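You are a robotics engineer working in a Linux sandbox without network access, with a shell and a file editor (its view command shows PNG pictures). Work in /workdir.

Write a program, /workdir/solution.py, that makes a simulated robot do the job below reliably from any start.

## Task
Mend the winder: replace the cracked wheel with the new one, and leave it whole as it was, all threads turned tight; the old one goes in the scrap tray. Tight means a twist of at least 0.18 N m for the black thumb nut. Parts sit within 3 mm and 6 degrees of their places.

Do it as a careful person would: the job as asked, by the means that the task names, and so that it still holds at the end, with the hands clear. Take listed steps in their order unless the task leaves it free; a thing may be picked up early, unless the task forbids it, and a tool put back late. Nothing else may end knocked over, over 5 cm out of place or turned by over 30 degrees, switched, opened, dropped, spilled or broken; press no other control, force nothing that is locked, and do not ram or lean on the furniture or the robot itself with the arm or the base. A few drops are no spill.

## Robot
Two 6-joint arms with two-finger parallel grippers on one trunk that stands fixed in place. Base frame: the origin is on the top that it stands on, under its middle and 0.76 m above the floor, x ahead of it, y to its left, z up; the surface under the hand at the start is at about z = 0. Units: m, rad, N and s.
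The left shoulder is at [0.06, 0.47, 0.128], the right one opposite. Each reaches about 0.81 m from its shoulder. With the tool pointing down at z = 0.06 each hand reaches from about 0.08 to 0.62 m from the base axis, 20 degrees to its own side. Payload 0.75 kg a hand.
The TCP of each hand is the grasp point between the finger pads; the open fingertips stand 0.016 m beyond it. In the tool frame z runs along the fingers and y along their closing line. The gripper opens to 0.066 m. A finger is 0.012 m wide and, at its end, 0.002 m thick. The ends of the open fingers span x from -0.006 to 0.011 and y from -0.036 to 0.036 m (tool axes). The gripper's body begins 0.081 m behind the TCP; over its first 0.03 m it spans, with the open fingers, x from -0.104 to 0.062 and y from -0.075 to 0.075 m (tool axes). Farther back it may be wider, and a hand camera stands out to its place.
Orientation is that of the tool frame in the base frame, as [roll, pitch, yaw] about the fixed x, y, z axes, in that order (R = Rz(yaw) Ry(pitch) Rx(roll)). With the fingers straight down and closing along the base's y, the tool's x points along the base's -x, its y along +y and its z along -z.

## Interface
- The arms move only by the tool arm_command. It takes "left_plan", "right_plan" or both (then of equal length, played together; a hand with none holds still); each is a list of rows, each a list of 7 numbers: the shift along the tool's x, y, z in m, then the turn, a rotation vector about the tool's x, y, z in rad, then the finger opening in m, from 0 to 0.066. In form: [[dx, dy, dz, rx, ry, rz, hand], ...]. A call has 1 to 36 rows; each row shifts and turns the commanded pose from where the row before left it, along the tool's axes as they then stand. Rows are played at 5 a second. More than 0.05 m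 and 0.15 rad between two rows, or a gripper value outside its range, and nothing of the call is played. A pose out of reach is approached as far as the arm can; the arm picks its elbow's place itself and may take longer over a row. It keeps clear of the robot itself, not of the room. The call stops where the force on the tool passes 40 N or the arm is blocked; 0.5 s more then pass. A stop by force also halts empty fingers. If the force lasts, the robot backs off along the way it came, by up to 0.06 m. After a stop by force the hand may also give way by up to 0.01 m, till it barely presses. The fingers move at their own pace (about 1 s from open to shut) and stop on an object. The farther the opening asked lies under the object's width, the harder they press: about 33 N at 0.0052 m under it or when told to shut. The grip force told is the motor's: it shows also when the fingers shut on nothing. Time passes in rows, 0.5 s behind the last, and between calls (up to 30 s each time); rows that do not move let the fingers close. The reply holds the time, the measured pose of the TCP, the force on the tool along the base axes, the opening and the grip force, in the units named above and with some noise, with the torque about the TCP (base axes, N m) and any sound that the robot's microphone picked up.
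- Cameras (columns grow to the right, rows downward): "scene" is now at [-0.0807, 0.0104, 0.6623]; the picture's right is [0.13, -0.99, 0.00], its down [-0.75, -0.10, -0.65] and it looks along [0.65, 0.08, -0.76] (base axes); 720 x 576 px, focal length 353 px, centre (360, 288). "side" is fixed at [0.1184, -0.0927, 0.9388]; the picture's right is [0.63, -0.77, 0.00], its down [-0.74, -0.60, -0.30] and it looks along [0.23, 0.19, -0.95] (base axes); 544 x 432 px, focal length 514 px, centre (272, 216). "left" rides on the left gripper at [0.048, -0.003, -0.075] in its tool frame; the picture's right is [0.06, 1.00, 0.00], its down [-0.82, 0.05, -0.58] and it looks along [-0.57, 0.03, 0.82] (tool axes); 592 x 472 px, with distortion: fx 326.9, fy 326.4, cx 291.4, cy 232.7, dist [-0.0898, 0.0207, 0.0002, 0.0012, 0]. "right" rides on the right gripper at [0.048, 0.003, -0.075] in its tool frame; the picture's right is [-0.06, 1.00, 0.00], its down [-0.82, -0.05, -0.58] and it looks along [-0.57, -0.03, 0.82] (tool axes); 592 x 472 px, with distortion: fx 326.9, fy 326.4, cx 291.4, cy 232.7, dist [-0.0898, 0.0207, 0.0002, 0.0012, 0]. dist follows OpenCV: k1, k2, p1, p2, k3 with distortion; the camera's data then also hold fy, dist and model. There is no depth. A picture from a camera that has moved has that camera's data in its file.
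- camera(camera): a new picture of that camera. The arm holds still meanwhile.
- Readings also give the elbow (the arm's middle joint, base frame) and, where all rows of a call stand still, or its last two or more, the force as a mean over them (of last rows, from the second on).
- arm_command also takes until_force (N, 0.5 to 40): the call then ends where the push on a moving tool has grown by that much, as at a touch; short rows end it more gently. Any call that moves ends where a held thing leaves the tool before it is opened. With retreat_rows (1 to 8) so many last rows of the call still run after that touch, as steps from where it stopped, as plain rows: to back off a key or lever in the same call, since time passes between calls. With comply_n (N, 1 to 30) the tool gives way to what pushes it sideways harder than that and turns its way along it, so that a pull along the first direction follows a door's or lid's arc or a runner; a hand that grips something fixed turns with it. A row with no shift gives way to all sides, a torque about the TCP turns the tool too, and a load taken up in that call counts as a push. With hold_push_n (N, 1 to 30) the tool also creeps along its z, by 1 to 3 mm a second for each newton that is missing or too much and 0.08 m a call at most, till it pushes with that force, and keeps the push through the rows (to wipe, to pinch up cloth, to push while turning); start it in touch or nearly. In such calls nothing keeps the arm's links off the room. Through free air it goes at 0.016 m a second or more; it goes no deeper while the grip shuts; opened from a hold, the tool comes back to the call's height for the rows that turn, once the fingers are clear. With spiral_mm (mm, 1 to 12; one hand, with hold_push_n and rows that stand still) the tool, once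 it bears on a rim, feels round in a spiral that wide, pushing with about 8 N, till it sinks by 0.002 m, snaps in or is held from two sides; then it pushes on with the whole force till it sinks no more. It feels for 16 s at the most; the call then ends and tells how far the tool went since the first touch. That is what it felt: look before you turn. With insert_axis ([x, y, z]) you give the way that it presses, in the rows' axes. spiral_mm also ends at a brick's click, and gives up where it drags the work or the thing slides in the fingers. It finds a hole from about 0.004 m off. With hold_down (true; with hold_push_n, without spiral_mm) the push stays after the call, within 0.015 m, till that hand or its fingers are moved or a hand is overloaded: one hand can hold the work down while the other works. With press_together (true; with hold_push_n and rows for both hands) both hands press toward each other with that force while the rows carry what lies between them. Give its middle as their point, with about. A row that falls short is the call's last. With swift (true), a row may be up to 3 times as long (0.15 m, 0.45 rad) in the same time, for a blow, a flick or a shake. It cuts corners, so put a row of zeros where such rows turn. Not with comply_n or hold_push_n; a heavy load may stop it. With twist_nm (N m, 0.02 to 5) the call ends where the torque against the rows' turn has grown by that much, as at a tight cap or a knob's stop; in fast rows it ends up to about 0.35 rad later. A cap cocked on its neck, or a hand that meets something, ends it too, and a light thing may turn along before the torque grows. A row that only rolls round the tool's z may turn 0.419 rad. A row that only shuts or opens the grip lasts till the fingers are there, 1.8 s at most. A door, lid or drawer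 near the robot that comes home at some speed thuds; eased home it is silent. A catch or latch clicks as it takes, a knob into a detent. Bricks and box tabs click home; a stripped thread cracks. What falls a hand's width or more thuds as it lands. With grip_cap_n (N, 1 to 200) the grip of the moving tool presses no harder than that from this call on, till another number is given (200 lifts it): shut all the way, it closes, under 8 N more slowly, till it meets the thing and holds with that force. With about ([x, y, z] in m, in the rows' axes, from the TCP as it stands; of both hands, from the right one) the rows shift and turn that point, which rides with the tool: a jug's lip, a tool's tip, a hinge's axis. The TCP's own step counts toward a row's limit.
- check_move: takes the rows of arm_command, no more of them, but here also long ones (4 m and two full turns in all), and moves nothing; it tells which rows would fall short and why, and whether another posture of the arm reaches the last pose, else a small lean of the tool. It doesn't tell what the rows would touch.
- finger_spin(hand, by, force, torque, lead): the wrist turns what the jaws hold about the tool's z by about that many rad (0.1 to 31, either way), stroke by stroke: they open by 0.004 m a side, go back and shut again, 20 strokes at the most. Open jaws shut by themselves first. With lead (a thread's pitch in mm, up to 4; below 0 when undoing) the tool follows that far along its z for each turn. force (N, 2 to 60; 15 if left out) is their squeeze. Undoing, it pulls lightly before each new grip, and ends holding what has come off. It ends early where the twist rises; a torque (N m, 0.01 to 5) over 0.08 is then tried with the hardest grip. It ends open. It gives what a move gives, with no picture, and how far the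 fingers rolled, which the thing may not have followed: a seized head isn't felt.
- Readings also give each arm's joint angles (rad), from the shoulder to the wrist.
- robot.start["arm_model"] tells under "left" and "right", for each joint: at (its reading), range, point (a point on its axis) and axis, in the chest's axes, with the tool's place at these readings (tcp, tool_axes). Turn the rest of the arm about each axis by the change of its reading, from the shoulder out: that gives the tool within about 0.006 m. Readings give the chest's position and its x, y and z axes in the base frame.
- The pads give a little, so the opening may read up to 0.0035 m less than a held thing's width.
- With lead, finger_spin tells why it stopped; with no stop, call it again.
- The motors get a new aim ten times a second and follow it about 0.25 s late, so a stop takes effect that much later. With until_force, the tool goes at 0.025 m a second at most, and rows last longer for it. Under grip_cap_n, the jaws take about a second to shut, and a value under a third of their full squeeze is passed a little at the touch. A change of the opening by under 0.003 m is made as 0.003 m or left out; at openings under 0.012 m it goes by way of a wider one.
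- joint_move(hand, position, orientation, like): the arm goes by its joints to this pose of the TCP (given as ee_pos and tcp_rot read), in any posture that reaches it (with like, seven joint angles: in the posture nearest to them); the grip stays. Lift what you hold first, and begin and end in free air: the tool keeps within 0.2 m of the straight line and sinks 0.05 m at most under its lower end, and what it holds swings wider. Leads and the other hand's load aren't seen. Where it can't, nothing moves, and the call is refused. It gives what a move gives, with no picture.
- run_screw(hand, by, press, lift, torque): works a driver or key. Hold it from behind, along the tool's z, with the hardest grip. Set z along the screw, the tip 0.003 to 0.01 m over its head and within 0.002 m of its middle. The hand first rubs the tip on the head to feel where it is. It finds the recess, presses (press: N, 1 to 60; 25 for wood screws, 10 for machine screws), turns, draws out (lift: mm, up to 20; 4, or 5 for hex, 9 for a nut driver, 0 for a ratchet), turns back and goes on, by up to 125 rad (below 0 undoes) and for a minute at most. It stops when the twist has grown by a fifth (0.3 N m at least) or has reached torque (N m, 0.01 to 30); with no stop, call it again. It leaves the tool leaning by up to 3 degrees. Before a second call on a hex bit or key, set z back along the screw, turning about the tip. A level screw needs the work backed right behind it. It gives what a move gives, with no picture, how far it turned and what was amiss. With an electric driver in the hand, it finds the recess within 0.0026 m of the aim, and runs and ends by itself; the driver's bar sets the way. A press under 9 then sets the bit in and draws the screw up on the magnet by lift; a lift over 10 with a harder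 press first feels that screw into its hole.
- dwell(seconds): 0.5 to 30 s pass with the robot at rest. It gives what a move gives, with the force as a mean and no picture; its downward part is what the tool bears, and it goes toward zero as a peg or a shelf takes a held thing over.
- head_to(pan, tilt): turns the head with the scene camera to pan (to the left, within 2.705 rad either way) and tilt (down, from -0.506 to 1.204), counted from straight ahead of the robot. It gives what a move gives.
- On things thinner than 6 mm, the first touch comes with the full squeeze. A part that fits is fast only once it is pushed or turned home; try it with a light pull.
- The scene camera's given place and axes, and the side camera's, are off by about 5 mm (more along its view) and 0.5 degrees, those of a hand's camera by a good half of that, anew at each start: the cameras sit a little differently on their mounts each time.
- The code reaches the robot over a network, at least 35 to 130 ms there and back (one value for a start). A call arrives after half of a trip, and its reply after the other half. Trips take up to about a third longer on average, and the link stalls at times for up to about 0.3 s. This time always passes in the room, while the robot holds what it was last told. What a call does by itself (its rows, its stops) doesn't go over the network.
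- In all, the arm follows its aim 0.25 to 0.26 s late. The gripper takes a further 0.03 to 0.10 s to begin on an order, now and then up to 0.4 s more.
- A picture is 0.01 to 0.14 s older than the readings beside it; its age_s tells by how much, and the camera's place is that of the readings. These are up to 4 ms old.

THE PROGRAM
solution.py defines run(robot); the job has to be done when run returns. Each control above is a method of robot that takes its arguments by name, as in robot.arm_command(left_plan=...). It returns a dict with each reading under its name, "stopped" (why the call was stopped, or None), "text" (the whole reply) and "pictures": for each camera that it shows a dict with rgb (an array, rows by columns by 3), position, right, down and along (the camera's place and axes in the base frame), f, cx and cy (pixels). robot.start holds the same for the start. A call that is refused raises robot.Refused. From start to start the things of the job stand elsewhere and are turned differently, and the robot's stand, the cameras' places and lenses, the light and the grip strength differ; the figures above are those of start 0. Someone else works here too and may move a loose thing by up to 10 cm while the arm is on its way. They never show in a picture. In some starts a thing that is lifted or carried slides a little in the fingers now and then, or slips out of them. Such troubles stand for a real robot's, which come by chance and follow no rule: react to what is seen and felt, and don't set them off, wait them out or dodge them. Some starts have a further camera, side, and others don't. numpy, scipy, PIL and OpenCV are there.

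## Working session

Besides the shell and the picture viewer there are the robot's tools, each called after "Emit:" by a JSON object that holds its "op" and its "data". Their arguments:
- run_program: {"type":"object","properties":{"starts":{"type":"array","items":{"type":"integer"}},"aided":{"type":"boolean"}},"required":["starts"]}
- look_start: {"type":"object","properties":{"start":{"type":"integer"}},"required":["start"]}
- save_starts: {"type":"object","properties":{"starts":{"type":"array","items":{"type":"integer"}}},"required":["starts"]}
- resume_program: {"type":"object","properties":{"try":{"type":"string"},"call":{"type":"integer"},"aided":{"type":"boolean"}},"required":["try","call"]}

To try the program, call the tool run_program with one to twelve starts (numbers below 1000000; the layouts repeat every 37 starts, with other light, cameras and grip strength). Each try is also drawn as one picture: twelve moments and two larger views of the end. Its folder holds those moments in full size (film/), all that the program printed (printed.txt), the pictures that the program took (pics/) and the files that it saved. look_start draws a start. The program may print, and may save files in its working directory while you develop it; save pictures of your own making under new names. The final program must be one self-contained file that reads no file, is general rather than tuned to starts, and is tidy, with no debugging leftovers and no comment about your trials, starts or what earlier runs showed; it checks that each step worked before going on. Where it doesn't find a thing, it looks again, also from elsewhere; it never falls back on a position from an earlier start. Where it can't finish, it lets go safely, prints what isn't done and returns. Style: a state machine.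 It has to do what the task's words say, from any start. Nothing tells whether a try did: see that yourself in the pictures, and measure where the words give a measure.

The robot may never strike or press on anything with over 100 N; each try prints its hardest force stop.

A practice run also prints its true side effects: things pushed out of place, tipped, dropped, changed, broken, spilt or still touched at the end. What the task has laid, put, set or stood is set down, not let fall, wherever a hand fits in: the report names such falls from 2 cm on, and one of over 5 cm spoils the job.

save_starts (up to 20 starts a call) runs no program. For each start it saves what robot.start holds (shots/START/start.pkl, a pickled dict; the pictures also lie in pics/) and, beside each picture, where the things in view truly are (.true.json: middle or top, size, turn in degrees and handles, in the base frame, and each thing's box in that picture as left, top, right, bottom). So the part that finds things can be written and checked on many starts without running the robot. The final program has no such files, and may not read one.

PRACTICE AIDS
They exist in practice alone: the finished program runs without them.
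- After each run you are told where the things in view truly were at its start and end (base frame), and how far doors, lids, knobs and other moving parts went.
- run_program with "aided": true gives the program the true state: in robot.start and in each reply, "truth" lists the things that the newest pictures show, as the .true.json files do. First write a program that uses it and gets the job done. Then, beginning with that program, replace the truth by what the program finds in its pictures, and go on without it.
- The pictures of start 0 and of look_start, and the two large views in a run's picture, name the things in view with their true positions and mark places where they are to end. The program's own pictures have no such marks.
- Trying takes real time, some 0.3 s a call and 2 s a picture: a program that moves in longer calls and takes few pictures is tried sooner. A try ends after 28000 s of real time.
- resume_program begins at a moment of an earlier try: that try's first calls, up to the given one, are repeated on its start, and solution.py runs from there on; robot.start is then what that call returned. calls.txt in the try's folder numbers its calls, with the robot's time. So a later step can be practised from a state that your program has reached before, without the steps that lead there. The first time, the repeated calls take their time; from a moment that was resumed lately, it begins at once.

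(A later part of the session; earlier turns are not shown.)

Emit:
{"op": "run_program", "data": {"starts": [112,113,114,115,116,117,118,119,120,121,122,123]}}

```text
start 112: the program ran to its end; ended at 1061 s after 682 calls; force stops 0; side effects: none; picture: runs/026_start112/film.png
truly, at the start (base frame, m): crank wheel middle [0.315, 0.061, 0.047], turned -90.0 degrees; winder spindle middle [0.315, -0.033, 0.046], turned -90.0 degrees; teal bobbin middle [0.315, -0.033, 0.056], turned -90.0 degrees; teal cotton reel middle [0.315, -0.088, 0.046], turned -90.0 degrees; new wheel middle [0.295, -0.185, 0.022], turned -90.0 degrees; steel bridge middle [0.315, 0.0, 0.056], turned -90.0 degrees; black thumb nut middle [0.274, 0.0, 0.067], turned -90.0 degrees; black thumb nut middle [0.356, 0.0, 0.067], turned -90.0 degrees; cracked wheel middle [0.315, 0.0, 0.039], turned -90.0 degrees; scrap tray top [0.32, 0.195, 0.013], turned -90.0 degrees; scrap tray middle [0.32, 0.195, 0.02], turned -90.0 degrees; bobbin winder middle [0.315, 0.0, 0.042], turned -90.0 degrees; beige work board middle [0.34, 0.0, 0.012], turned -90.0 degrees; leaflet middle [0.598, -0.068, 0.133], turned -91.0 degrees; bottle cap middle [0.659, 0.355, 0.185], turned -78.0 degrees; crumpled tissue middle [0.618, 0.271, 0.008], its own corners [[0.61, 0.295, 0.0], [0.6, 0.259, 0.0], [0.626, 0.251, 0.0], [0.641, 0.287, 0.0]], 56% lying open
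truly, at the end (base frame, m): crank wheel middle [0.315, 0.062, 0.047], turned -91.0 degrees; winder spindle middle [0.313, -0.031, 0.046], turned -91.0 degrees; teal bobbin middle [0.313, -0.031, 0.056], turned -91.0 degrees; teal cotton reel middle [0.312, -0.086, 0.046], turned -91.0 degrees; new wheel middle [0.314, 0.001, 0.039], turned 67.0 degrees; steel bridge middle [0.314, 0.001, 0.056], turned -91.0 degrees; black thumb nut middle [0.273, 0.002, 0.067], turned 58.0 degrees; black thumb nut middle [0.355, 0.001, 0.067], turned 164.0 degrees; cracked wheel middle [0.317, 0.199, 0.026], turned 44.0 degrees; scrap tray top [0.32, 0.195, 0.013], turned -90.0 degrees; wrist strap middle [0.276, -0.43, 0.002]; charging cable plug middle [0.325, -0.448, 0.003], turned -54.0 degrees; scrap tray middle [0.32, 0.195, 0.02], turned -90.0 degrees; power bank middle [0.361, -0.515, 0.012], turned -101.0 degrees; handwritten list middle [0.394, 0.477, 0.0], its own corners [[0.267, 0.491, 0.0], [0.338, 0.362, 0.0], [0.522, 0.462, 0.0], [0.451, 0.592, 0.0]], 100% lying open; charging cable middle [0.465, -0.509, 0.014]
truly, parts that move: blue door tag turns from -35 (shut) to 35 (open) degrees: -0 at the start, -0 to -0 on the way, -0 at the end
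Setback in fit_bridge: the bridge is not where it was.
The far nut is tight, at about 0.29 N m.
The near nut is tight, at about 0.31 N m.
The winder is mended and the cracked wheel lies in the scrap tray.

start 113: the program ran to its end; ended at 965 s after 666 calls; force stops 0; side effects: none; picture: runs/026_start113/film.png
truly, at the start (base frame, m): crank wheel middle [0.315, 0.061, 0.047], turned -90.0 degrees; winder spindle middle [0.315, -0.033, 0.046], turned -90.0 degrees; teal bobbin middle [0.315, -0.033, 0.056], turned -90.0 degrees; teal cotton reel middle [0.315, -0.088, 0.046], turned -90.0 degrees; new wheel middle [0.295, -0.185, 0.022], turned -90.0 degrees; steel bridge middle [0.315, 0.0, 0.056], turned -90.0 degrees; black thumb nut middle [0.274, 0.0, 0.067], turned -90.0 degrees; black thumb nut middle [0.356, 0.0, 0.067], turned -90.0 degrees; cracked wheel middle [0.315, 0.0, 0.039], turned -90.0 degrees; scrap tray top [0.32, 0.195, 0.013], turned -90.0 degrees; sewing thread middle [0.263, -0.218, 0.0]; scrap tray middle [0.32, 0.195, 0.02], turned -90.0 degrees; bobbin winder middle [0.315, 0.0, 0.042], turned -90.0 degrees; beige work board middle [0.34, 0.0, 0.012], turned -90.0 degrees; leaflet middle [0.63, -0.083, 0.133], turned -89.0 degrees; wrist strap middle [0.276, -0.43, 0.002]
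truly, at the end (base frame, m): crank wheel middle [0.314, 0.064, 0.047], turned -90.0 degrees; winder spindle middle [0.315, -0.03, 0.046], turned -90.0 degrees; teal bobbin middle [0.315, -0.03, 0.056], turned -90.0 degrees; teal cotton reel middle [0.315, -0.085, 0.046], turned -89.0 degrees; new wheel middle [0.314, 0.003, 0.039], turned 67.0 degrees; steel bridge middle [0.315, 0.003, 0.056], turned -90.0 degrees; black thumb nut middle [0.274, 0.003, 0.067], turned 41.0 degrees; black thumb nut middle [0.356, 0.003, 0.067], turned 179.0 degrees; cracked wheel middle [0.311, 0.201, 0.026], turned 46.0 degrees; scrap tray top [0.32, 0.195, 0.013], turned -90.0 degrees; wrist strap middle [0.276, -0.43, 0.002]; charging cable plug middle [0.325, -0.448, 0.003], turned -54.0 degrees; sewing thread middle [0.263, -0.218, 0.0]; scrap tray middle [0.32, 0.195, 0.02], turned -90.0 degrees; power bank middle [0.361, -0.515, 0.012], turned -101.0 degrees; handwritten list middle [0.394, 0.477, 0.0], its own corners [[0.267, 0.492, 0.0], [0.338, 0.362, 0.0], [0.522, 0.463, 0.0], [0.451, 0.592, 0.0]], 100% lying open
truly, parts that move: blue door tag turns from -35 (shut) to 35 (open) degrees: -0 at the start, -0 to -0 on the way, -0 at the end
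The far nut is tight, at about 0.37 N m.
The near nut is tight, at about 0.30 N m.
The winder is mended and the cracked wheel lies in the scrap tray.

start 114: the program ran to its end; ended at 851 s after 594 calls; force stops 0; side effects: none; picture: runs/026_start114/film.png
truly, at the start (base frame, m): crank wheel middle [0.315, 0.061, 0.047], turned -90.0 degrees; winder spindle middle [0.315, -0.033, 0.046], turned -90.0 degrees; teal bobbin middle [0.315, -0.033, 0.056], turned -90.0 degrees; teal cotton reel middle [0.315, -0.088, 0.046], turned -90.0 degrees; new wheel middle [0.295, -0.185, 0.022], turned -90.0 degrees; steel bridge middle [0.315, 0.0, 0.056], turned -90.0 degrees; black thumb nut middle [0.274, 0.0, 0.067], turned -90.0 degrees; black thumb nut middle [0.356, 0.0, 0.067], turned -90.0 degrees; cracked wheel middle [0.315, 0.0, 0.039], turned -90.0 degrees; scrap tray top [0.32, 0.195, 0.013], turned -90.0 degrees; scrap tray middle [0.32, 0.195, 0.02], turned -90.0 degrees; sewing thread middle [0.263, -0.217, 0.0]; bobbin winder middle [0.315, 0.0, 0.042], turned -90.0 degrees; beige work board middle [0.34, 0.0, 0.012], turned -90.0 degrees; wrist strap middle [0.276, -0.43, 0.002]; leaflet middle [0.624, -0.054, 0.133], turned -99.0 degrees
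truly, at the end (base frame, m): crank wheel middle [0.315, 0.061, 0.047], turned -90.0 degrees; winder spindle middle [0.314, -0.032, 0.046], turned -90.0 degrees; teal bobbin middle [0.314, -0.032, 0.056], turned -90.0 degrees; teal cotton reel middle [0.314, -0.087, 0.046], turned -90.0 degrees; new wheel middle [0.315, 0.0, 0.039], turned 68.0 degrees; steel bridge middle [0.314, 0.001, 0.056], turned -90.0 degrees; black thumb nut middle [0.274, 0.001, 0.067], turned 6.0 degrees; black thumb nut middle [0.356, 0.0, 0.067], turned -148.0 degrees; cracked wheel middle [0.314, 0.196, 0.026], turned 46.0 degrees; scrap tray top [0.32, 0.195, 0.013], turned -90.0 degrees; wrist strap middle [0.276, -0.43, 0.002]; charging cable plug middle [0.325, -0.448, 0.003], turned -54.0 degrees; sewing thread middle [0.263, -0.217, 0.0]; scrap tray middle [0.32, 0.195, 0.02], turned -90.0 degrees; power bank middle [0.361, -0.515, 0.012], turned -101.0 degrees; handwritten list middle [0.394, 0.477, 0.0], its own corners [[0.267, 0.492, 0.0], [0.338, 0.362, 0.0], [0.522, 0.463, 0.0], [0.451, 0.592, 0.0]], 100% lying open
truly, parts that move: blue door tag turns from -35 (shut) to 35 (open) degrees: -0 at the start, -0 to -0 on the way, -0 at the end
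The far nut is tight, at about 0.33 N m.
The near nut is tight, at about 0.25 N m.
The winder is mended and the cracked wheel lies in the scrap tray.

start 115: the program ran to its end; ended at 887 s after 615 calls; force stops 0; side effects: none; picture: runs/026_start115/film.png
truly, at the start (base frame, m): crank wheel middle [0.315, 0.061, 0.047], turned -90.0 degrees; winder spindle middle [0.315, -0.033, 0.046], turned -90.0 degrees; teal bobbin middle [0.315, -0.033, 0.056], turned -90.0 degrees; teal cotton reel middle [0.315, -0.088, 0.046], turned -90.0 degrees; new wheel middle [0.295, -0.185, 0.022], turned -90.0 degrees; steel bridge middle [0.315, 0.0, 0.056], turned -90.0 degrees; black thumb nut middle [0.274, 0.0, 0.067], turned -90.0 degrees; black thumb nut middle [0.356, 0.0, 0.067], turned -90.0 degrees; cracked wheel middle [0.315, 0.0, 0.039], turned -90.0 degrees; scrap tray top [0.32, 0.195, 0.013], turned -90.0 degrees; scrap tray middle [0.32, 0.195, 0.02], turned -90.0 degrees; bobbin winder middle [0.315, 0.0, 0.042], turned -90.0 degrees; beige work board middle [0.34, 0.0, 0.012], turned -90.0 degrees; leaflet middle [0.645, -0.076, 0.133], turned -102.0 degrees; wrist strap middle [0.276, -0.43, 0.002]; charging cable plug middle [0.325, -0.448, 0.003], turned -54.0 degrees
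truly, at the end (base frame, m): crank wheel middle [0.314, 0.062, 0.047], turned -89.0 degrees; winder spindle middle [0.315, -0.031, 0.046], turned -89.0 degrees; teal bobbin middle [0.315, -0.031, 0.056], turned -89.0 degrees; teal cotton reel middle [0.316, -0.086, 0.046], turned -89.0 degrees; new wheel middle [0.315, 0.002, 0.039], turned 68.0 degrees; steel bridge middle [0.315, 0.002, 0.056], turned -89.0 degrees; black thumb nut middle [0.274, 0.001, 0.067], turned 68.0 degrees; black thumb nut middle [0.356, 0.002, 0.067], turned 178.0 degrees; cracked wheel middle [0.312, 0.199, 0.026], turned 46.0 degrees; scrap tray top [0.318, 0.196, 0.013], turned -90.0 degrees; wrist strap middle [0.276, -0.43, 0.002]; charging cable plug middle [0.325, -0.448, 0.003], turned -54.0 degrees; scrap tray middle [0.318, 0.196, 0.02], turned -90.0 degrees; power bank middle [0.361, -0.515, 0.012], turned -101.0 degrees; handwritten list middle [0.394, 0.477, 0.0], its own corners [[0.267, 0.491, 0.0], [0.338, 0.362, 0.0], [0.522, 0.462, 0.0], [0.451, 0.592, 0.0]], 100% lying open; charging cable middle [0.465, -0.509, 0.014]
truly, parts that move: blue door tag turns from -35 (shut) to 35 (open) degrees: -0 at the start, -0 to -0 on the way, -0 at the end
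The far nut is tight, at about 0.33 N m.
The near nut is tight, at about 0.31 N m.
The winder is mended and the cracked wheel lies in the scrap tray.

start 116: the program ran to its end; ended at 920 s after 614 calls; force stops 0; side effects: none; picture: runs/026_start116/film.png
truly, at the start (base frame, m): crank wheel middle [0.265, 0.061, 0.047], turned -90.0 degrees; winder spindle middle [0.265, -0.033, 0.046], turned -90.0 degrees; teal bobbin middle [0.265, -0.033, 0.056], turned -90.0 degrees; teal cotton reel middle [0.265, -0.088, 0.046], turned -90.0 degrees; new wheel middle [0.245, -0.185, 0.022], turned -90.0 degrees; steel bridge middle [0.265, 0.0, 0.056], turned -90.0 degrees; black thumb nut middle [0.224, 0.0, 0.067], turned -90.0 degrees; black thumb nut middle [0.306, 0.0, 0.067], turned -90.0 degrees; cracked wheel middle [0.265, 0.0, 0.039], turned -90.0 degrees; scrap tray top [0.27, 0.195, 0.013], turned -90.0 degrees; scrap tray middle [0.27, 0.195, 0.02], turned -90.0 degrees; bobbin winder middle [0.265, 0.0, 0.042], turned -90.0 degrees; beige work board middle [0.29, 0.0, 0.012], turned -90.0 degrees; leaflet middle [0.58, -0.09, 0.133], turned -96.0 degrees; crumpled tissue middle [0.568, 0.271, 0.008], its own corners [[0.56, 0.295, 0.0], [0.55, 0.259, 0.0], [0.576, 0.251, 0.0], [0.591, 0.287, 0.0]], 56% lying open; water bottle middle [0.609, 0.355, 0.094], turned -78.0 degrees
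truly, at the end (base frame, m): crank wheel middle [0.266, 0.059, 0.047], turned -90.0 degrees; winder spindle middle [0.266, -0.035, 0.046], turned -90.0 degrees; teal bobbin middle [0.266, -0.035, 0.056], turned -90.0 degrees; teal cotton reel middle [0.266, -0.09, 0.046], turned -90.0 degrees; new wheel middle [0.266, -0.002, 0.039], turned 67.0 degrees; steel bridge middle [0.265, -0.001, 0.056], turned -90.0 degrees; black thumb nut middle [0.225, -0.002, 0.067], turned 51.0 degrees; black thumb nut middle [0.307, -0.002, 0.067], turned -153.0 degrees; cracked wheel middle [0.265, 0.197, 0.026], turned 45.0 degrees; scrap tray top [0.271, 0.194, 0.013], turned -90.0 degrees; wrist strap middle [0.226, -0.43, 0.002]; charging cable plug middle [0.275, -0.448, 0.003], turned -54.0 degrees; scrap tray middle [0.271, 0.194, 0.02], turned -90.0 degrees; power bank middle [0.311, -0.515, 0.012], turned -101.0 degrees; handwritten list middle [0.344, 0.477, 0.0], its own corners [[0.217, 0.491, 0.0], [0.288, 0.362, 0.0], [0.472, 0.462, 0.0], [0.401, 0.592, 0.0]], 100% lying open; charging cable middle [0.415, -0.509, 0.014]
truly, parts that move: blue door tag turns from -35 (shut) to 35 (open) degrees: -0 at the start, -0 to -0 on the way, -0 at the end
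The far nut is tight, at about 0.35 N m.
The near nut is tight, at about 0.34 N m.
The winder is mended and the cracked wheel lies in the scrap tray.

start 117: the program ran to its end; ended at 908 s after 623 calls; force stops 0; side effects: none; picture: runs/026_start117/film.png
truly, at the start (base frame, m): crank wheel middle [0.265, 0.061, 0.047], turned -90.0 degrees; winder spindle middle [0.265, -0.033, 0.046], turned -90.0 degrees; teal bobbin middle [0.265, -0.033, 0.056], turned -90.0 degrees; teal cotton reel middle [0.265, -0.088, 0.046], turned -90.0 degrees; new wheel middle [0.245, -0.185, 0.022], turned -90.0 degrees; steel bridge middle [0.265, 0.0, 0.056], turned -90.0 degrees; black thumb nut middle [0.224, 0.0, 0.067], turned -90.0 degrees; black thumb nut middle [0.306, 0.0, 0.067], turned -90.0 degrees; cracked wheel middle [0.265, 0.0, 0.039], turned -90.0 degrees; scrap tray top [0.27, 0.195, 0.013], turned -90.0 degrees; scrap tray middle [0.27, 0.195, 0.02], turned -90.0 degrees; bobbin winder middle [0.265, 0.0, 0.042], turned -90.0 degrees; leaflet middle [0.558, -0.146, 0.133], turned -86.0 degrees; bottle cap middle [0.609, 0.355, 0.185], turned -78.0 degrees; beige work board middle [0.29, 0.0, 0.012], turned -90.0 degrees; crumpled tissue middle [0.568, 0.271, 0.008], its own corners [[0.56, 0.295, 0.0], [0.55, 0.259, 0.0], [0.575, 0.251, 0.0], [0.591, 0.287, 0.0]], 56% lying open
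truly, at the end (base frame, m): crank wheel middle [0.266, 0.06, 0.047], turned -90.0 degrees; winder spindle middle [0.266, -0.034, 0.046], turned -90.0 degrees; teal bobbin middle [0.266, -0.034, 0.056], turned -90.0 degrees; teal cotton reel middle [0.266, -0.089, 0.046], turned -90.0 degrees; new wheel middle [0.266, -0.001, 0.039], turned 67.0 degrees; steel bridge middle [0.266, -0.001, 0.056], turned -90.0 degrees; black thumb nut middle [0.225, -0.001, 0.067], turned 64.0 degrees; black thumb nut middle [0.307, -0.001, 0.067], turned 168.0 degrees; cracked wheel middle [0.264, 0.198, 0.026], turned 45.0 degrees; scrap tray top [0.27, 0.195, 0.013], turned -90.0 degrees; wrist strap middle [0.226, -0.43, 0.002]; charging cable plug middle [0.275, -0.448, 0.003], turned -54.0 degrees; scrap tray middle [0.27, 0.195, 0.02], turned -90.0 degrees; power bank middle [0.311, -0.515, 0.012], turned -101.0 degrees; handwritten list middle [0.344, 0.477, 0.0], its own corners [[0.217, 0.492, 0.0], [0.288, 0.362, 0.0], [0.472, 0.463, 0.0], [0.401, 0.592, 0.0]], 100% lying open; charging cable middle [0.415, -0.509, 0.014]
The far nut is tight, at about 0.33 N m.
The near nut is tight, at about 0.33 N m.
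The winder is mended and the cracked wheel lies in the scrap tray.

start 118: the program ran to its end; ended at 1229 s after 459 calls; force stops 0; side effects: none; picture: runs/026_start118/film.png
truly, at the start (base frame, m): crank wheel middle [0.315, 0.061, 0.047], turned -90.0 degrees; winder spindle middle [0.315, -0.033, 0.046], turned -90.0 degrees; teal bobbin middle [0.315, -0.033, 0.056], turned -90.0 degrees; teal cotton reel middle [0.315, -0.088, 0.046], turned -90.0 degrees; new wheel middle [0.295, -0.185, 0.022], turned -90.0 degrees; steel bridge middle [0.315, 0.0, 0.056], turned -90.0 degrees; black thumb nut middle [0.274, 0.0, 0.067], turned -90.0 degrees; black thumb nut middle [0.356, 0.0, 0.067], turned -90.0 degrees; cracked wheel middle [0.315, 0.0, 0.039], turned -90.0 degrees; scrap tray top [0.32, 0.195, 0.013], turned -90.0 degrees; scrap tray middle [0.32, 0.195, 0.02], turned -90.0 degrees; bobbin winder middle [0.315, 0.0, 0.042], turned -90.0 degrees; beige work board middle [0.34, 0.0, 0.012], turned -90.0 degrees; leaflet middle [0.647, -0.094, 0.133], turned -81.0 degrees; wrist strap middle [0.276, -0.43, 0.002]; crumpled tissue middle [0.618, 0.271, 0.008], its own corners [[0.61, 0.295, 0.0], [0.6, 0.259, 0.0], [0.626, 0.251, 0.0], [0.641, 0.287, 0.0]], 56% lying open
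truly, at the end (base frame, m): crank wheel middle [0.314, 0.063, 0.047], turned -91.0 degrees; winder spindle middle [0.313, -0.031, 0.046], turned -91.0 degrees; teal bobbin middle [0.313, -0.031, 0.056], turned -91.0 degrees; teal cotton reel middle [0.312, -0.086, 0.046], turned -91.0 degrees; new wheel middle [0.313, 0.002, 0.039], turned 68.0 degrees; steel bridge middle [0.418, 0.135, 0.013], turned 179.0 degrees; black thumb nut middle [0.231, 0.088, 0.016], turned 40.0 degrees; black thumb nut middle [0.232, 0.129, 0.016], turned 26.0 degrees; cracked wheel middle [0.315, 0.199, 0.026], turned 45.0 degrees; scrap tray top [0.32, 0.195, 0.013], turned -90.0 degrees; wrist strap middle [0.276, -0.43, 0.002]; charging cable plug middle [0.325, -0.448, 0.003], turned -54.0 degrees; scrap tray middle [0.32, 0.195, 0.02], turned -90.0 degrees; power bank middle [0.361, -0.515, 0.012], turned -101.0 degrees; handwritten list middle [0.394, 0.477, 0.0], its own corners [[0.267, 0.491, 0.0], [0.338, 0.362, 0.0], [0.522, 0.462, 0.0], [0.451, 0.592, 0.0]], 100% lying open; charging cable middle [0.465, -0.509, 0.014]
truly, parts that move: blue door tag turns from -35 (shut) to 35 (open) degrees: -0 at the start, -0 to -0 on the way, -0 at the end
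Setback in fit_bridge: the bridge is not where it was.
Setback in fit_bridge: the bridge is not where it was.
Setback in fit_bridge: the bridge is not where it was.
Setback in fit_bridge: the bridge is not where it was.
Setback in fit_bridge: the bridge is not where it was.
Setback in fit_bridge: the bridge is not where it was.
Setback in fit_bridge: the bridge is not where it was.
Setback in fit_bridge: the bridge is not where it was.
Setback in fit_bridge: the bridge is not where it was.
Setback in fit_bridge: the bridge is not where it was.
Setback in fit_bridge: the bridge is not where it was.
Setback in fit_bridge: the bridge is not where it was.
Setback in fit_bridge: the bridge is not where it was.
Not done: putting the bridge back, tightening the thumb nuts, drawing the hands back.

start 119: the program ran to its end; ended at 905 s after 608 calls; force stops 0; side effects: none; picture: runs/026_start119/film.png
truly, at the start (base frame, m): crank wheel middle [0.315, 0.061, 0.047], turned -90.0 degrees; winder spindle middle [0.315, -0.033, 0.046], turned -90.0 degrees; teal bobbin middle [0.315, -0.033, 0.056], turned -90.0 degrees; teal cotton reel middle [0.315, -0.088, 0.046], turned -90.0 degrees; new wheel middle [0.295, -0.185, 0.022], turned -90.0 degrees; steel bridge middle [0.315, 0.0, 0.056], turned -90.0 degrees; black thumb nut middle [0.274, 0.0, 0.067], turned -90.0 degrees; black thumb nut middle [0.356, 0.0, 0.067], turned -90.0 degrees; cracked wheel middle [0.315, 0.0, 0.039], turned -90.0 degrees; scrap tray top [0.32, 0.195, 0.013], turned -90.0 degrees; scrap tray middle [0.32, 0.195, 0.02], turned -90.0 degrees; bobbin winder middle [0.315, 0.0, 0.042], turned -90.0 degrees; beige work board middle [0.34, 0.0, 0.012], turned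 -90.0 degrees; leaflet middle [0.643, -0.057, 0.133], turned -76.0 degrees; crumpled tissue middle [0.618, 0.271, 0.008], its own corners [[0.61, 0.295, 0.0], [0.6, 0.259, 0.0], [0.626, 0.251, 0.0], [0.641, 0.287, 0.0]], 56% lying open; bottle cap middle [0.659, 0.355, 0.185], turned -78.0 degrees
truly, at the end (base frame, m): crank wheel middle [0.315, 0.063, 0.047], turned -91.0 degrees; winder spindle middle [0.313, -0.031, 0.046], turned -91.0 degrees; teal bobbin middle [0.313, -0.031, 0.056], turned -91.0 degrees; teal cotton reel middle [0.313, -0.086, 0.046], turned -91.0 degrees; new wheel middle [0.314, 0.002, 0.039], turned 67.0 degrees; steel bridge middle [0.314, 0.002, 0.056], turned -91.0 degrees; black thumb nut middle [0.273, 0.002, 0.067], turned 1.0 degrees; black thumb nut middle [0.355, 0.001, 0.067], turned 139.0 degrees; cracked wheel middle [0.317, 0.199, 0.026], turned 45.0 degrees; scrap tray top [0.32, 0.195, 0.013], turned -90.0 degrees; wrist strap middle [0.276, -0.43, 0.002]; charging cable plug middle [0.325, -0.448, 0.003], turned -54.0 degrees; scrap tray middle [0.32, 0.195, 0.02], turned -90.0 degrees; power bank middle [0.361, -0.515, 0.012], turned -101.0 degrees; handwritten list middle [0.394, 0.477, 0.0], its own corners [[0.267, 0.491, 0.0], [0.338, 0.362, 0.0], [0.522, 0.462, 0.0], [0.451, 0.592, 0.0]], 100% lying open; charging cable middle [0.465, -0.509, 0.014]
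truly, parts that move: blue door tag turns from -35 (shut) to 35 (open) degrees: -0 at the start, -0 to -0 on the way, -0 at the end
The far nut is tight, at about 0.32 N m.
The near nut is tight, at about 0.38 N m.
The winder is mended and the cracked wheel lies in the scrap tray.

start 120: the program ran to its end; ended at 891 s after 624 calls; force stops 0; side effects: none; picture: runs/026_start120/film.png
truly, at the start (base frame, m): crank wheel middle [0.315, 0.061, 0.047], turned -90.0 degrees; winder spindle middle [0.315, -0.033, 0.046], turned -90.0 degrees; teal bobbin middle [0.315, -0.033, 0.056], turned -90.0 degrees; teal cotton reel middle [0.315, -0.088, 0.046], turned -90.0 degrees; new wheel middle [0.295, -0.185, 0.022], turned -90.0 degrees; steel bridge middle [0.315, 0.0, 0.056], turned -90.0 degrees; black thumb nut middle [0.274, 0.0, 0.067], turned -90.0 degrees; black thumb nut middle [0.356, 0.0, 0.067], turned -90.0 degrees; cracked wheel middle [0.315, 0.0, 0.039], turned -90.0 degrees; scrap tray top [0.32, 0.195, 0.013], turned -90.0 degrees; scrap tray middle [0.32, 0.195, 0.02], turned -90.0 degrees; bobbin winder middle [0.315, 0.0, 0.042], turned -90.0 degrees; beige work board middle [0.34, 0.0, 0.012], turned -90.0 degrees; crumpled tissue middle [0.618, 0.271, 0.008], its own corners [[0.61, 0.295, 0.0], [0.6, 0.259, 0.0], [0.626, 0.251, 0.0], [0.641, 0.287, 0.0]], 56% lying open; bottle cap middle [0.659, 0.355, 0.185], turned -78.0 degrees; leaflet middle [0.683, -0.038, 0.133], turned -92.0 degrees
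truly, at the end (base frame, m): crank wheel middle [0.316, 0.059, 0.047], turned -90.0 degrees; winder spindle middle [0.316, -0.034, 0.046], turned -90.0 degrees; teal bobbin middle [0.316, -0.034, 0.056], turned -90.0 degrees; teal cotton reel middle [0.316, -0.09, 0.046], turned -90.0 degrees; new wheel middle [0.316, -0.002, 0.039], turned 67.0 degrees; steel bridge middle [0.317, -0.001, 0.056], turned -90.0 degrees; black thumb nut middle [0.275, -0.002, 0.067], turned 51.0 degrees; black thumb nut middle [0.357, -0.002, 0.067], turned -156.0 degrees; cracked wheel middle [0.317, 0.197, 0.026], turned 49.0 degrees; scrap tray top [0.32, 0.194, 0.013], turned -90.0 degrees; wrist strap middle [0.276, -0.43, 0.002]; charging cable plug middle [0.325, -0.448, 0.003], turned -54.0 degrees; scrap tray middle [0.32, 0.194, 0.02], turned -90.0 degrees; power bank middle [0.361, -0.515, 0.012], turned -101.0 degrees; handwritten list middle [0.394, 0.477, 0.0], its own corners [[0.267, 0.491, 0.0], [0.338, 0.362, 0.0], [0.522, 0.462, 0.0], [0.451, 0.592, 0.0]], 100% lying open; charging cable middle [0.465, -0.509, 0.014]
truly, parts that move: blue door tag turns from -35 (shut) to 35 (open) degrees: -0 at the start, -0 to -0 on the way, -0 at the end
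The far nut is tight, at about 0.28 N m.
The near nut is tight, at about 0.29 N m.
The winder is mended and the cracked wheel lies in the scrap tray.

start 121: the program ran to its end; ended at 845 s after 605 calls; force stops 0; side effects: none; picture: runs/026_start121/film.png
truly, at the start (base frame, m): crank wheel middle [0.315, 0.061, 0.047], turned -90.0 degrees; winder spindle middle [0.315, -0.033, 0.046], turned -90.0 degrees; teal bobbin middle [0.315, -0.033, 0.056], turned -90.0 degrees; teal cotton reel middle [0.315, -0.088, 0.046], turned -90.0 degrees; new wheel middle [0.295, -0.185, 0.022], turned -90.0 degrees; steel bridge middle [0.315, 0.0, 0.056], turned -90.0 degrees; black thumb nut middle [0.274, 0.0, 0.067], turned -90.0 degrees; black thumb nut middle [0.356, 0.0, 0.067], turned -90.0 degrees; cracked wheel middle [0.315, 0.0, 0.039], turned -90.0 degrees; scrap tray top [0.32, 0.195, 0.013], turned -90.0 degrees; scrap tray middle [0.32, 0.195, 0.02], turned -90.0 degrees; bobbin winder middle [0.315, 0.0, 0.042], turned -90.0 degrees; beige work board middle [0.34, 0.0, 0.012], turned -90.0 degrees; crumpled tissue middle [0.618, 0.271, 0.008], its own corners [[0.61, 0.295, 0.0], [0.6, 0.259, 0.0], [0.626, 0.251, 0.0], [0.641, 0.287, 0.0]], 56% lying open; handwritten list middle [0.394, 0.477, 0.0], its own corners [[0.267, 0.491, 0.0], [0.338, 0.362, 0.0], [0.522, 0.462, 0.0], [0.451, 0.592, 0.0]], 100% lying open; leaflet middle [0.633, -0.105, 0.133], turned -94.0 degrees
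truly, at the end (base frame, m): crank wheel middle [0.314, 0.062, 0.047], turned -90.0 degrees; winder spindle middle [0.314, -0.032, 0.046], turned -90.0 degrees; teal bobbin middle [0.314, -0.032, 0.056], turned -90.0 degrees; teal cotton reel middle [0.314, -0.087, 0.046], turned -90.0 degrees; new wheel middle [0.314, 0.001, 0.039], turned 67.0 degrees; steel bridge middle [0.314, 0.0, 0.056], turned -90.0 degrees; black thumb nut middle [0.273, 0.001, 0.067], turned 8.0 degrees; black thumb nut middle [0.355, 0.001, 0.067], turned -136.0 degrees; cracked wheel middle [0.316, 0.196, 0.026], turned 45.0 degrees; scrap tray top [0.32, 0.195, 0.013], turned -90.0 degrees; wrist strap middle [0.276, -0.43, 0.002]; charging cable plug middle [0.325, -0.448, 0.003], turned -54.0 degrees; scrap tray middle [0.32, 0.195, 0.02], turned -90.0 degrees; power bank middle [0.361, -0.515, 0.012], turned -101.0 degrees; handwritten list middle [0.394, 0.477, 0.0], its own corners [[0.267, 0.491, 0.0], [0.338, 0.362, 0.0], [0.522, 0.462, 0.0], [0.451, 0.592, 0.0]], 100% lying open; charging cable middle [0.465, -0.509, 0.014]
truly, parts that move: blue door tag turns from -35 (shut) to 35 (open) degrees: -0 at the start, -0 to -0 on the way, -0 at the end
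The far nut is tight, at about 0.32 N m.
The near nut is tight, at about 0.28 N m.
The winder is mended and the cracked wheel lies in the scrap tray.

start 122: the program ran to its end; ended at 1025 s after 692 calls; force stops 0; side effects: none; picture: runs/026_start122/film.png
truly, at the start (base frame, m): crank wheel middle [0.315, 0.161, 0.047], turned -90.0 degrees; winder spindle middle [0.315, 0.067, 0.046], turned -90.0 degrees; teal bobbin middle [0.315, 0.067, 0.056], turned -90.0 degrees; teal cotton reel middle [0.315, 0.012, 0.046], turned -90.0 degrees; new wheel middle [0.295, -0.085, 0.022], turned -90.0 degrees; steel bridge middle [0.315, 0.1, 0.056], turned -90.0 degrees; black thumb nut middle [0.274, 0.1, 0.067], turned -90.0 degrees; black thumb nut middle [0.356, 0.1, 0.067], turned -90.0 degrees; cracked wheel middle [0.315, 0.1, 0.039], turned -90.0 degrees; scrap tray top [0.32, 0.295, 0.013], turned -90.0 degrees; bobbin winder middle [0.315, 0.1, 0.042], turned -90.0 degrees; beige work board middle [0.34, 0.1, 0.012], turned -90.0 degrees; scrap tray middle [0.32, 0.295, 0.02], turned -90.0 degrees; leaflet middle [0.662, 0.035, 0.133], turned -83.0 degrees; bottle cap middle [0.659, 0.455, 0.185], turned -78.0 degrees; wrist strap middle [0.276, -0.33, 0.002]
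truly, at the end (base frame, m): crank wheel middle [0.316, 0.16, 0.047], turned -90.0 degrees; winder spindle middle [0.315, 0.067, 0.046], turned -90.0 degrees; teal bobbin middle [0.315, 0.067, 0.056], turned -90.0 degrees; teal cotton reel middle [0.315, 0.011, 0.046], turned -90.0 degrees; new wheel middle [0.315, 0.099, 0.039], turned -68.0 degrees; steel bridge middle [0.315, 0.1, 0.056], turned -90.0 degrees; black thumb nut middle [0.274, 0.1, 0.067], turned -69.0 degrees; black thumb nut middle [0.356, 0.099, 0.067], turned -162.0 degrees; cracked wheel middle [0.314, 0.296, 0.026], turned 46.0 degrees; scrap tray top [0.32, 0.295, 0.013], turned -90.0 degrees; wrist strap middle [0.276, -0.33, 0.002]; scrap tray middle [0.32, 0.295, 0.02], turned -90.0 degrees; charging cable plug middle [0.325, -0.348, 0.003], turned -54.0 degrees; power bank middle [0.361, -0.415, 0.012], turned -101.0 degrees; charging cable middle [0.465, -0.409, 0.014]; bobbin winder middle [0.315, 0.099, 0.042], turned -90.0 degrees
The far nut is tight, at about 0.26 N m.
The near nut is tight, at about 0.34 N m.
The winder is mended and the cracked wheel lies in the scrap tray.

start 123: the program ran to its end; ended at 863 s after 617 calls; force stops 0; side effects: none; picture: runs/026_start123/film.png
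truly, at the start (base frame, m): crank wheel middle [0.265, 0.061, 0.047], turned -90.0 degrees; winder spindle middle [0.265, -0.033, 0.046], turned -90.0 degrees; teal bobbin middle [0.265, -0.033, 0.056], turned -90.0 degrees; teal cotton reel middle [0.265, -0.088, 0.046], turned -90.0 degrees; new wheel middle [0.245, -0.185, 0.022], turned -90.0 degrees; steel bridge middle [0.265, 0.0, 0.056], turned -90.0 degrees; black thumb nut middle [0.224, 0.0, 0.067], turned -90.0 degrees; black thumb nut middle [0.306, 0.0, 0.067], turned -90.0 degrees; cracked wheel middle [0.265, 0.0, 0.039], turned -90.0 degrees; scrap tray top [0.27, 0.195, 0.013], turned -90.0 degrees; scrap tray middle [0.27, 0.195, 0.02], turned -90.0 degrees; bobbin winder middle [0.265, 0.0, 0.042], turned -90.0 degrees; beige work board middle [0.29, 0.0, 0.012], turned -90.0 degrees; leaflet middle [0.604, -0.065, 0.133], turned -81.0 degrees; crumpled tissue middle [0.568, 0.271, 0.008], its own corners [[0.56, 0.295, 0.0], [0.55, 0.259, 0.0], [0.576, 0.251, 0.0], [0.591, 0.287, 0.0]], 56% lying open; bottle cap middle [0.609, 0.355, 0.185], turned -78.0 degrees
truly, at the end (base frame, m): crank wheel middle [0.266, 0.061, 0.047], turned -90.0 degrees; winder spindle middle [0.266, -0.033, 0.046], turned -90.0 degrees; teal bobbin middle [0.265, -0.033, 0.056], turned -90.0 degrees; teal cotton reel middle [0.265, -0.088, 0.046], turned -90.0 degrees; new wheel middle [0.266, 0.0, 0.039], turned 67.0 degrees; steel bridge middle [0.266, 0.0, 0.056], turned -90.0 degrees; black thumb nut middle [0.225, 0.0, 0.067], turned 58.0 degrees; black thumb nut middle [0.307, 0.0, 0.067], turned -137.0 degrees; cracked wheel middle [0.266, 0.195, 0.026], turned 46.0 degrees; scrap tray top [0.27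, 0.195, 0.013], turned -90.0 degrees; wrist strap middle [0.226, -0.43, 0.002]; charging cable plug middle [0.275, -0.448, 0.003], turned -54.0 degrees; scrap tray middle [0.27, 0.195, 0.02], turned -90.0 degrees; handwritten list middle [0.344, 0.477, 0.0], its own corners [[0.217, 0.491, 0.0], [0.288, 0.362, 0.0], [0.472, 0.462, 0.0], [0.401, 0.592, 0.0]], 100% lying open; power bank middle [0.311, -0.515, 0.012], turned -101.0 degrees; charging cable middle [0.415, -0.509, 0.014]
The far nut is tight, at about 0.27 N m.
The near nut is tight, at about 0.31 N m.
The winder is mended and the cracked wheel lies in the scrap tray.
```

```bash
cd /workdir/runs; grep "bridge" 026_start118/trace.txt | grep -v "candidates\|=====" | cut -c1-150 | sed -n 5,34p; echo; grep "bridge" 026_start112/trace.txt | grep -v "candidates\|=====" | cut -c1-150 | sed -n 5,20p; cat ../dev/t30.py
```

```text
 168   337 sight: bridge 0.91/244 [103.6 131.7   8.8]/-1.57 from [101.4 134.8   9.2]/-1.58
 227   446 approach left bridge True
 229   450  sight: bridge 0.45/94 [103.9 133.6   8.5]/-1.58 from [103.6 131.7   8.8]/-1.57
 229   450  TROUBLE in approach the bridge is not where it was
 232   456 hunt bridge
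 246   489  locate: bridge round [103.6 131.7] -> [103.5 134.7   9.3]/1.57 :: 738 [103.5 134.7   9.3]/1.57 | 738 [103.5 134.7   9.3]/1.57 | 738 [103.5
 246   489 approach left bridge True
 248   513  sight: bridge 0.43/89 [103.7 135.1   9. ]/-1.58 from [103.5 134.7   9.3]/-1.57
 248   513  TROUBLE in approach the bridge is not where it was
 251   520 hunt bridge
 265   552  locate: bridge round [103.5 134.7] -> [103.5 134.7   9.3]/1.57 :: 767 [103.5 134.7   9.3]/1.57 | 760 [103.6 134.6   9.3]/1.57 | 760 [103.6
 265   552 approach left bridge True
 267   576  sight: bridge 0.44/93 [103.7 134.7   9. ]/-1.58 from [103.5 134.7   9.3]/-1.58
 267   576  TROUBLE in approach the bridge is not where it was
 270   583 hunt bridge
 284   616  locate: bridge round [103.5 134.7] -> [103.5 134.9   9.5]/1.57 :: 747 [103.5 134.9   9.5]/1.57 | 744 [103.5 134.8   9.4]/1.57 | 744 [103.5
 284   616 approach left bridge True
 286   641  sight: bridge 0.42/87 [103.7 135.1   8.9]/-1.57 from [103.5 134.9   9.5]/-1.57
 286   641  TROUBLE in approach the bridge is not where it was
 289   648 hunt bridge
 303   681  locate: bridge round [103.5 134.9] -> [103.2 134.8   9.4]/1.57 :: 788 [103.2 134.8   9.4]/1.57 | 785 [103.2 134.8   9.3]/1.57 | 785 [103.2
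 303   681 approach left bridge True
 305   699  sight: bridge 0.44/91 [103.6 135.1   9.1]/-1.58 from [103.2 134.8   9.4]/-1.57
 305   699  TROUBLE in approach the bridge is not where it was
 308   706 hunt bridge
 322   738  locate: bridge round [103.2 134.8] -> [103.3 134.8   9.5]/1.57 :: 764 [103.3 134.8   9.5]/1.57 | 762 [103.3 134.7   9.3]/1.57 | 762 [103.3
 322   738 approach left bridge True
 324   760  sight: bridge 0.43/90 [103.2 134.7   9.1]/-1.58 from [103.3 134.8   9.5]/-1.57
 324   760  TROUBLE in approach the bridge is not where it was
 327   767 hunt bridge

 168   322 sight: bridge 0.83/216 [-87.5  27.5   9.3]/-1.58 from [-87.6  27.3  10.5]/-1.57
 225   422 approach right bridge True
 228   430  sight: bridge 0.87/171 [-86.8  27.5   9.4]/-1.58 from [-87.5  27.5   9.3]/-1.58
 231   434  sight: bridge 0.40/115 [-87.5  27.    9.5]/-1.56 from [-86.8  27.5   9.4]/-1.58
 231   434  sight: bridge 0.84/137 [-76.3 -33.9   8.5]/-1.58 from [-76.8 -34.5   9. ]/-1.58
 231   434  sight: bridge 0.25/35 [-80.8 -93.7   9. ]/-1.70 from [-76.8 -94.5   9. ]/-1.58
 234   440  sight: bridge 0.64/131 [-76.9 -34.6   8.6]/-1.57 from [-76.3 -33.9   8.5]/-1.58
 237   444  sight: bridge 0.54/152 [-77.3 -34.5   8.5]/-1.57 from [-76.9 -34.6   8.6]/-1.57
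 237   444  TROUBLE in approach the bridge is not where it was
 241   454 hunt bridge
 255   486  locate: bridge round [-76.9 -34.6] -> [-75.6 -34.3   9.5]/1.57 :: 555 [-75.6 -34.3   9.5]/1.57 | 555 [-75.6 -34.3   9.5]/1.57 | 553 [-75.7
 255   486 retrieve bridge
 262   528  approach left bridge False
 265   534   sight: bridge 0.79/220 [-75.5 -34.6   9.2]/-1.55 from [-75.6 -34.3   9.5]/-1.57
 271   544   sight: bridge 0.86/249 [-75.8 -34.6   9.1]/-1.57 from [-75.5 -34.6   9.2]/-1.55
 275   551  carry_off left bridge
import sys
exec(open(f'/workdir/runs/{sys.argv[1]}/solution.py').read())
src=open('rp.py').read(); exec(src[src.index('def bright'):])
want=[int(x) for x in sys.argv[2:]]; ims=[]
_sg=Bench.sight
def sg(s,v,p,g,rise=1.0):
    f=_sg(s,v,p,g,rise)
    if R.n() in want:
        f.call=R.n(); f.guess=g; f.start=None; f.outlines=lambda T:[outline(v,v.eye,p.solids,T,s.scenery(p,4),3)]
        ims.append(draw(f,1.1))
    VIEWS.clear(); R.log[:-8]=[(None,None,None)]*max(len(R.log)-8,0)
    return f
Bench.sight=sg
r=Replay(f'/workdir/runs/{sys.argv[1]}/log.pkl'); r.log=r.log[:max(want)]
try: run(r)
except Replay.End: pass
sheet(ims,3)
```

```bash
cd /workdir/dev; python3 t30.py 026_start118 168 229 && cp a.png b.png; python3 t30.py 026_start112 234 237; python3 -c "
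import cv2,numpy as np
a=cv2.imread('a.png');b=cv2.imread('b.png');w=a.shape[1]*2//3
cv2.imwrite('a.png',np.vstack([b[:,:w],a[:,:w]]))"
```

```text
Setback in fit_bridge: the bridge is not where it was.
Setback in fit_bridge: the bridge is not where it was.
```

View /workdir/dev/a.png

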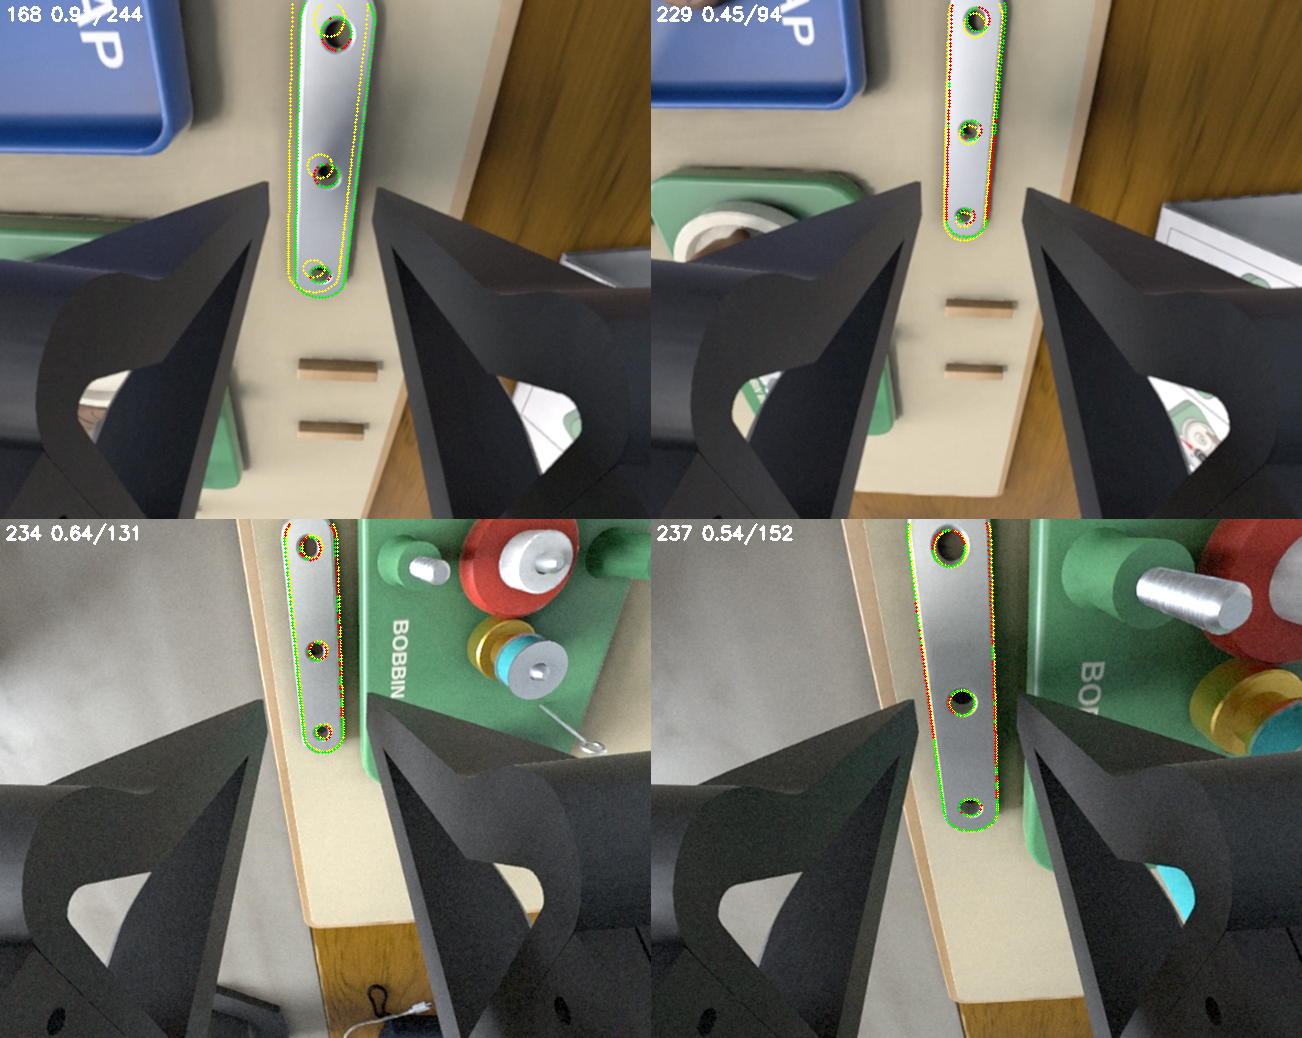

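```bash
cd /workdir/dev; cat mksights.py; cat t33.py; python3 mksights.py 026_start118 026_start112 2>&1 | grep -v Setback | tail -3
```

```text
"""mksights.py RUN...: saves sight and sight_load cases, replayed with each run's own solution"""
import sys,pickle,copy as C_
for name in sys.argv[1:]:
    G={'__name__':'x'}; exec(open(f'/workdir/runs/{name}/solution.py').read(),G)
    Bench=G['Bench']; out=[]
    def keep(s,kind,v,p,g,res,**k):
        v=C_.copy(v); d=dict(v.__dict__); d['rgb']=G['cv2'].imencode('.png',v.rgb.astype('uint8'))[1]; d['free']=G['cv2'].imencode('.png',v.free)[1]; d.pop('scenery',None)
        out.append(dict(run=name,call=G['R'].n(),kind=kind,name=p.name,view=d,guess=g,res=res,board=s.board,parts=[(q.name,q.pose() if q.place is not None else None,q.lost,q.seated) for q in s.parts],**k))
        G['VIEWS'].clear(); L=G['R'].log; L[:-2]=[None]*max(len(L)-2,0)
    def sg(s,v,p,g,rise=1.0,f0=Bench.sight):
        f=f0(s,v,p,g,rise)
        if not out or out[-1]['call']!=G['R'].n() or out[-1]['name']!=p.name: keep(s,'sight',v,p,g,(f.share,f.count,f.pose),rise=rise)
        return f
    def sl(s,arm,v,p,f0=Bench.sight_load):
        g=p.pose(); h=p.held; f0(s,arm,v,p); keep(s,'load',v,p,g,p.pose(),held=h)
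    Bench.sight=sg; Bench.sight_load=sl
    r=G['Replay'](f'/workdir/runs/{name}/log.pkl')
    try: G['run'](r)
    except G['Replay'].End: pass
    pickle.dump(out,open(f'/workdir/dev/sights/{name}.pkl','wb')); print(name,len(out))
exec(open('lc.py').read())
S=[c for c in sights() if c['name']=='bridge']
CS=[c for f in ('024_start42','023_start41','021_start8') for c in pickle.load(open(f'cases/{f}.pkl','rb')) if c['name']=='bridge' and c['call']!=501]
for z0,glint,r,hole in ((0,.5,9.9,4),(3,.5,9.9,4),(5,.5,9.9,4),(6.8,.5,9.9,4),(6.8,.5,9.9,3.6),(6.8,0.,9.9,3.6)):
    BRIDGE[0]=Solid('steel', O, (z0, 7.8), r, (43.3, 0), bevel=0.5, glint=glint)
    BRIDGE[1:]=[Solid('black', (x, 0), (7.8, 7.9), hole) for x in (-STUD_X, 0, STUD_X)]
    R={'sight':[],'seat':[],'load':[]}
    for c in S:
        b,(v,),p=bench(c)
        if c['kind']=='sight':
            f=b.sight(v,p,c['guess'],c['rise']); k='seat' if c['rise']>1 else 'sight'
            R[k].append((f.share,f.pose[2,3]))
        else:
            f=b.fit([v],p,c['guess'],turned(spread([2,.3,1.6],[.005,.01,.005]),c['held']),(10,5,2.5,2.5)); R['load'].append((f.share,f.pose[2,3]-c['res'][2,3]))
    print(z0,glint,r,hole,*[f'{k} {len(x)} sh {np.percentile(np.array(x)[:,0]*100,[0,20,50]).round()} z {np.percentile(np.array(x)[:,1],[0,50,100])}' for k,x in R.items()])
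    o=[]
    for c in CS:
        b,vs,p=bench(c); g=c['found']; g=level(*g[:2,3],9,yaw_of(g))
        T=b.fit(vs,p,g,spread([3]*3,[.2,.2,.1]),(16,10,6,4,2.5)).pose
        fits=[b.fit([v],p,T,spread([1]*3,[0.005]*3),(4,2.5)) for v in vs]
        o.append(f'z{T[2,3]:.1f} t{math.degrees(tilt_of(T)):.0f} {sum(f.count for f in fits)/sum(f.total for f in fits):.2f}')
    print('    ',' | '.join(o))
The near nut is tight, at about 0.31 N m.
The winder is mended and the cracked wheel lies in the scrap tray.
026_start112 53
```

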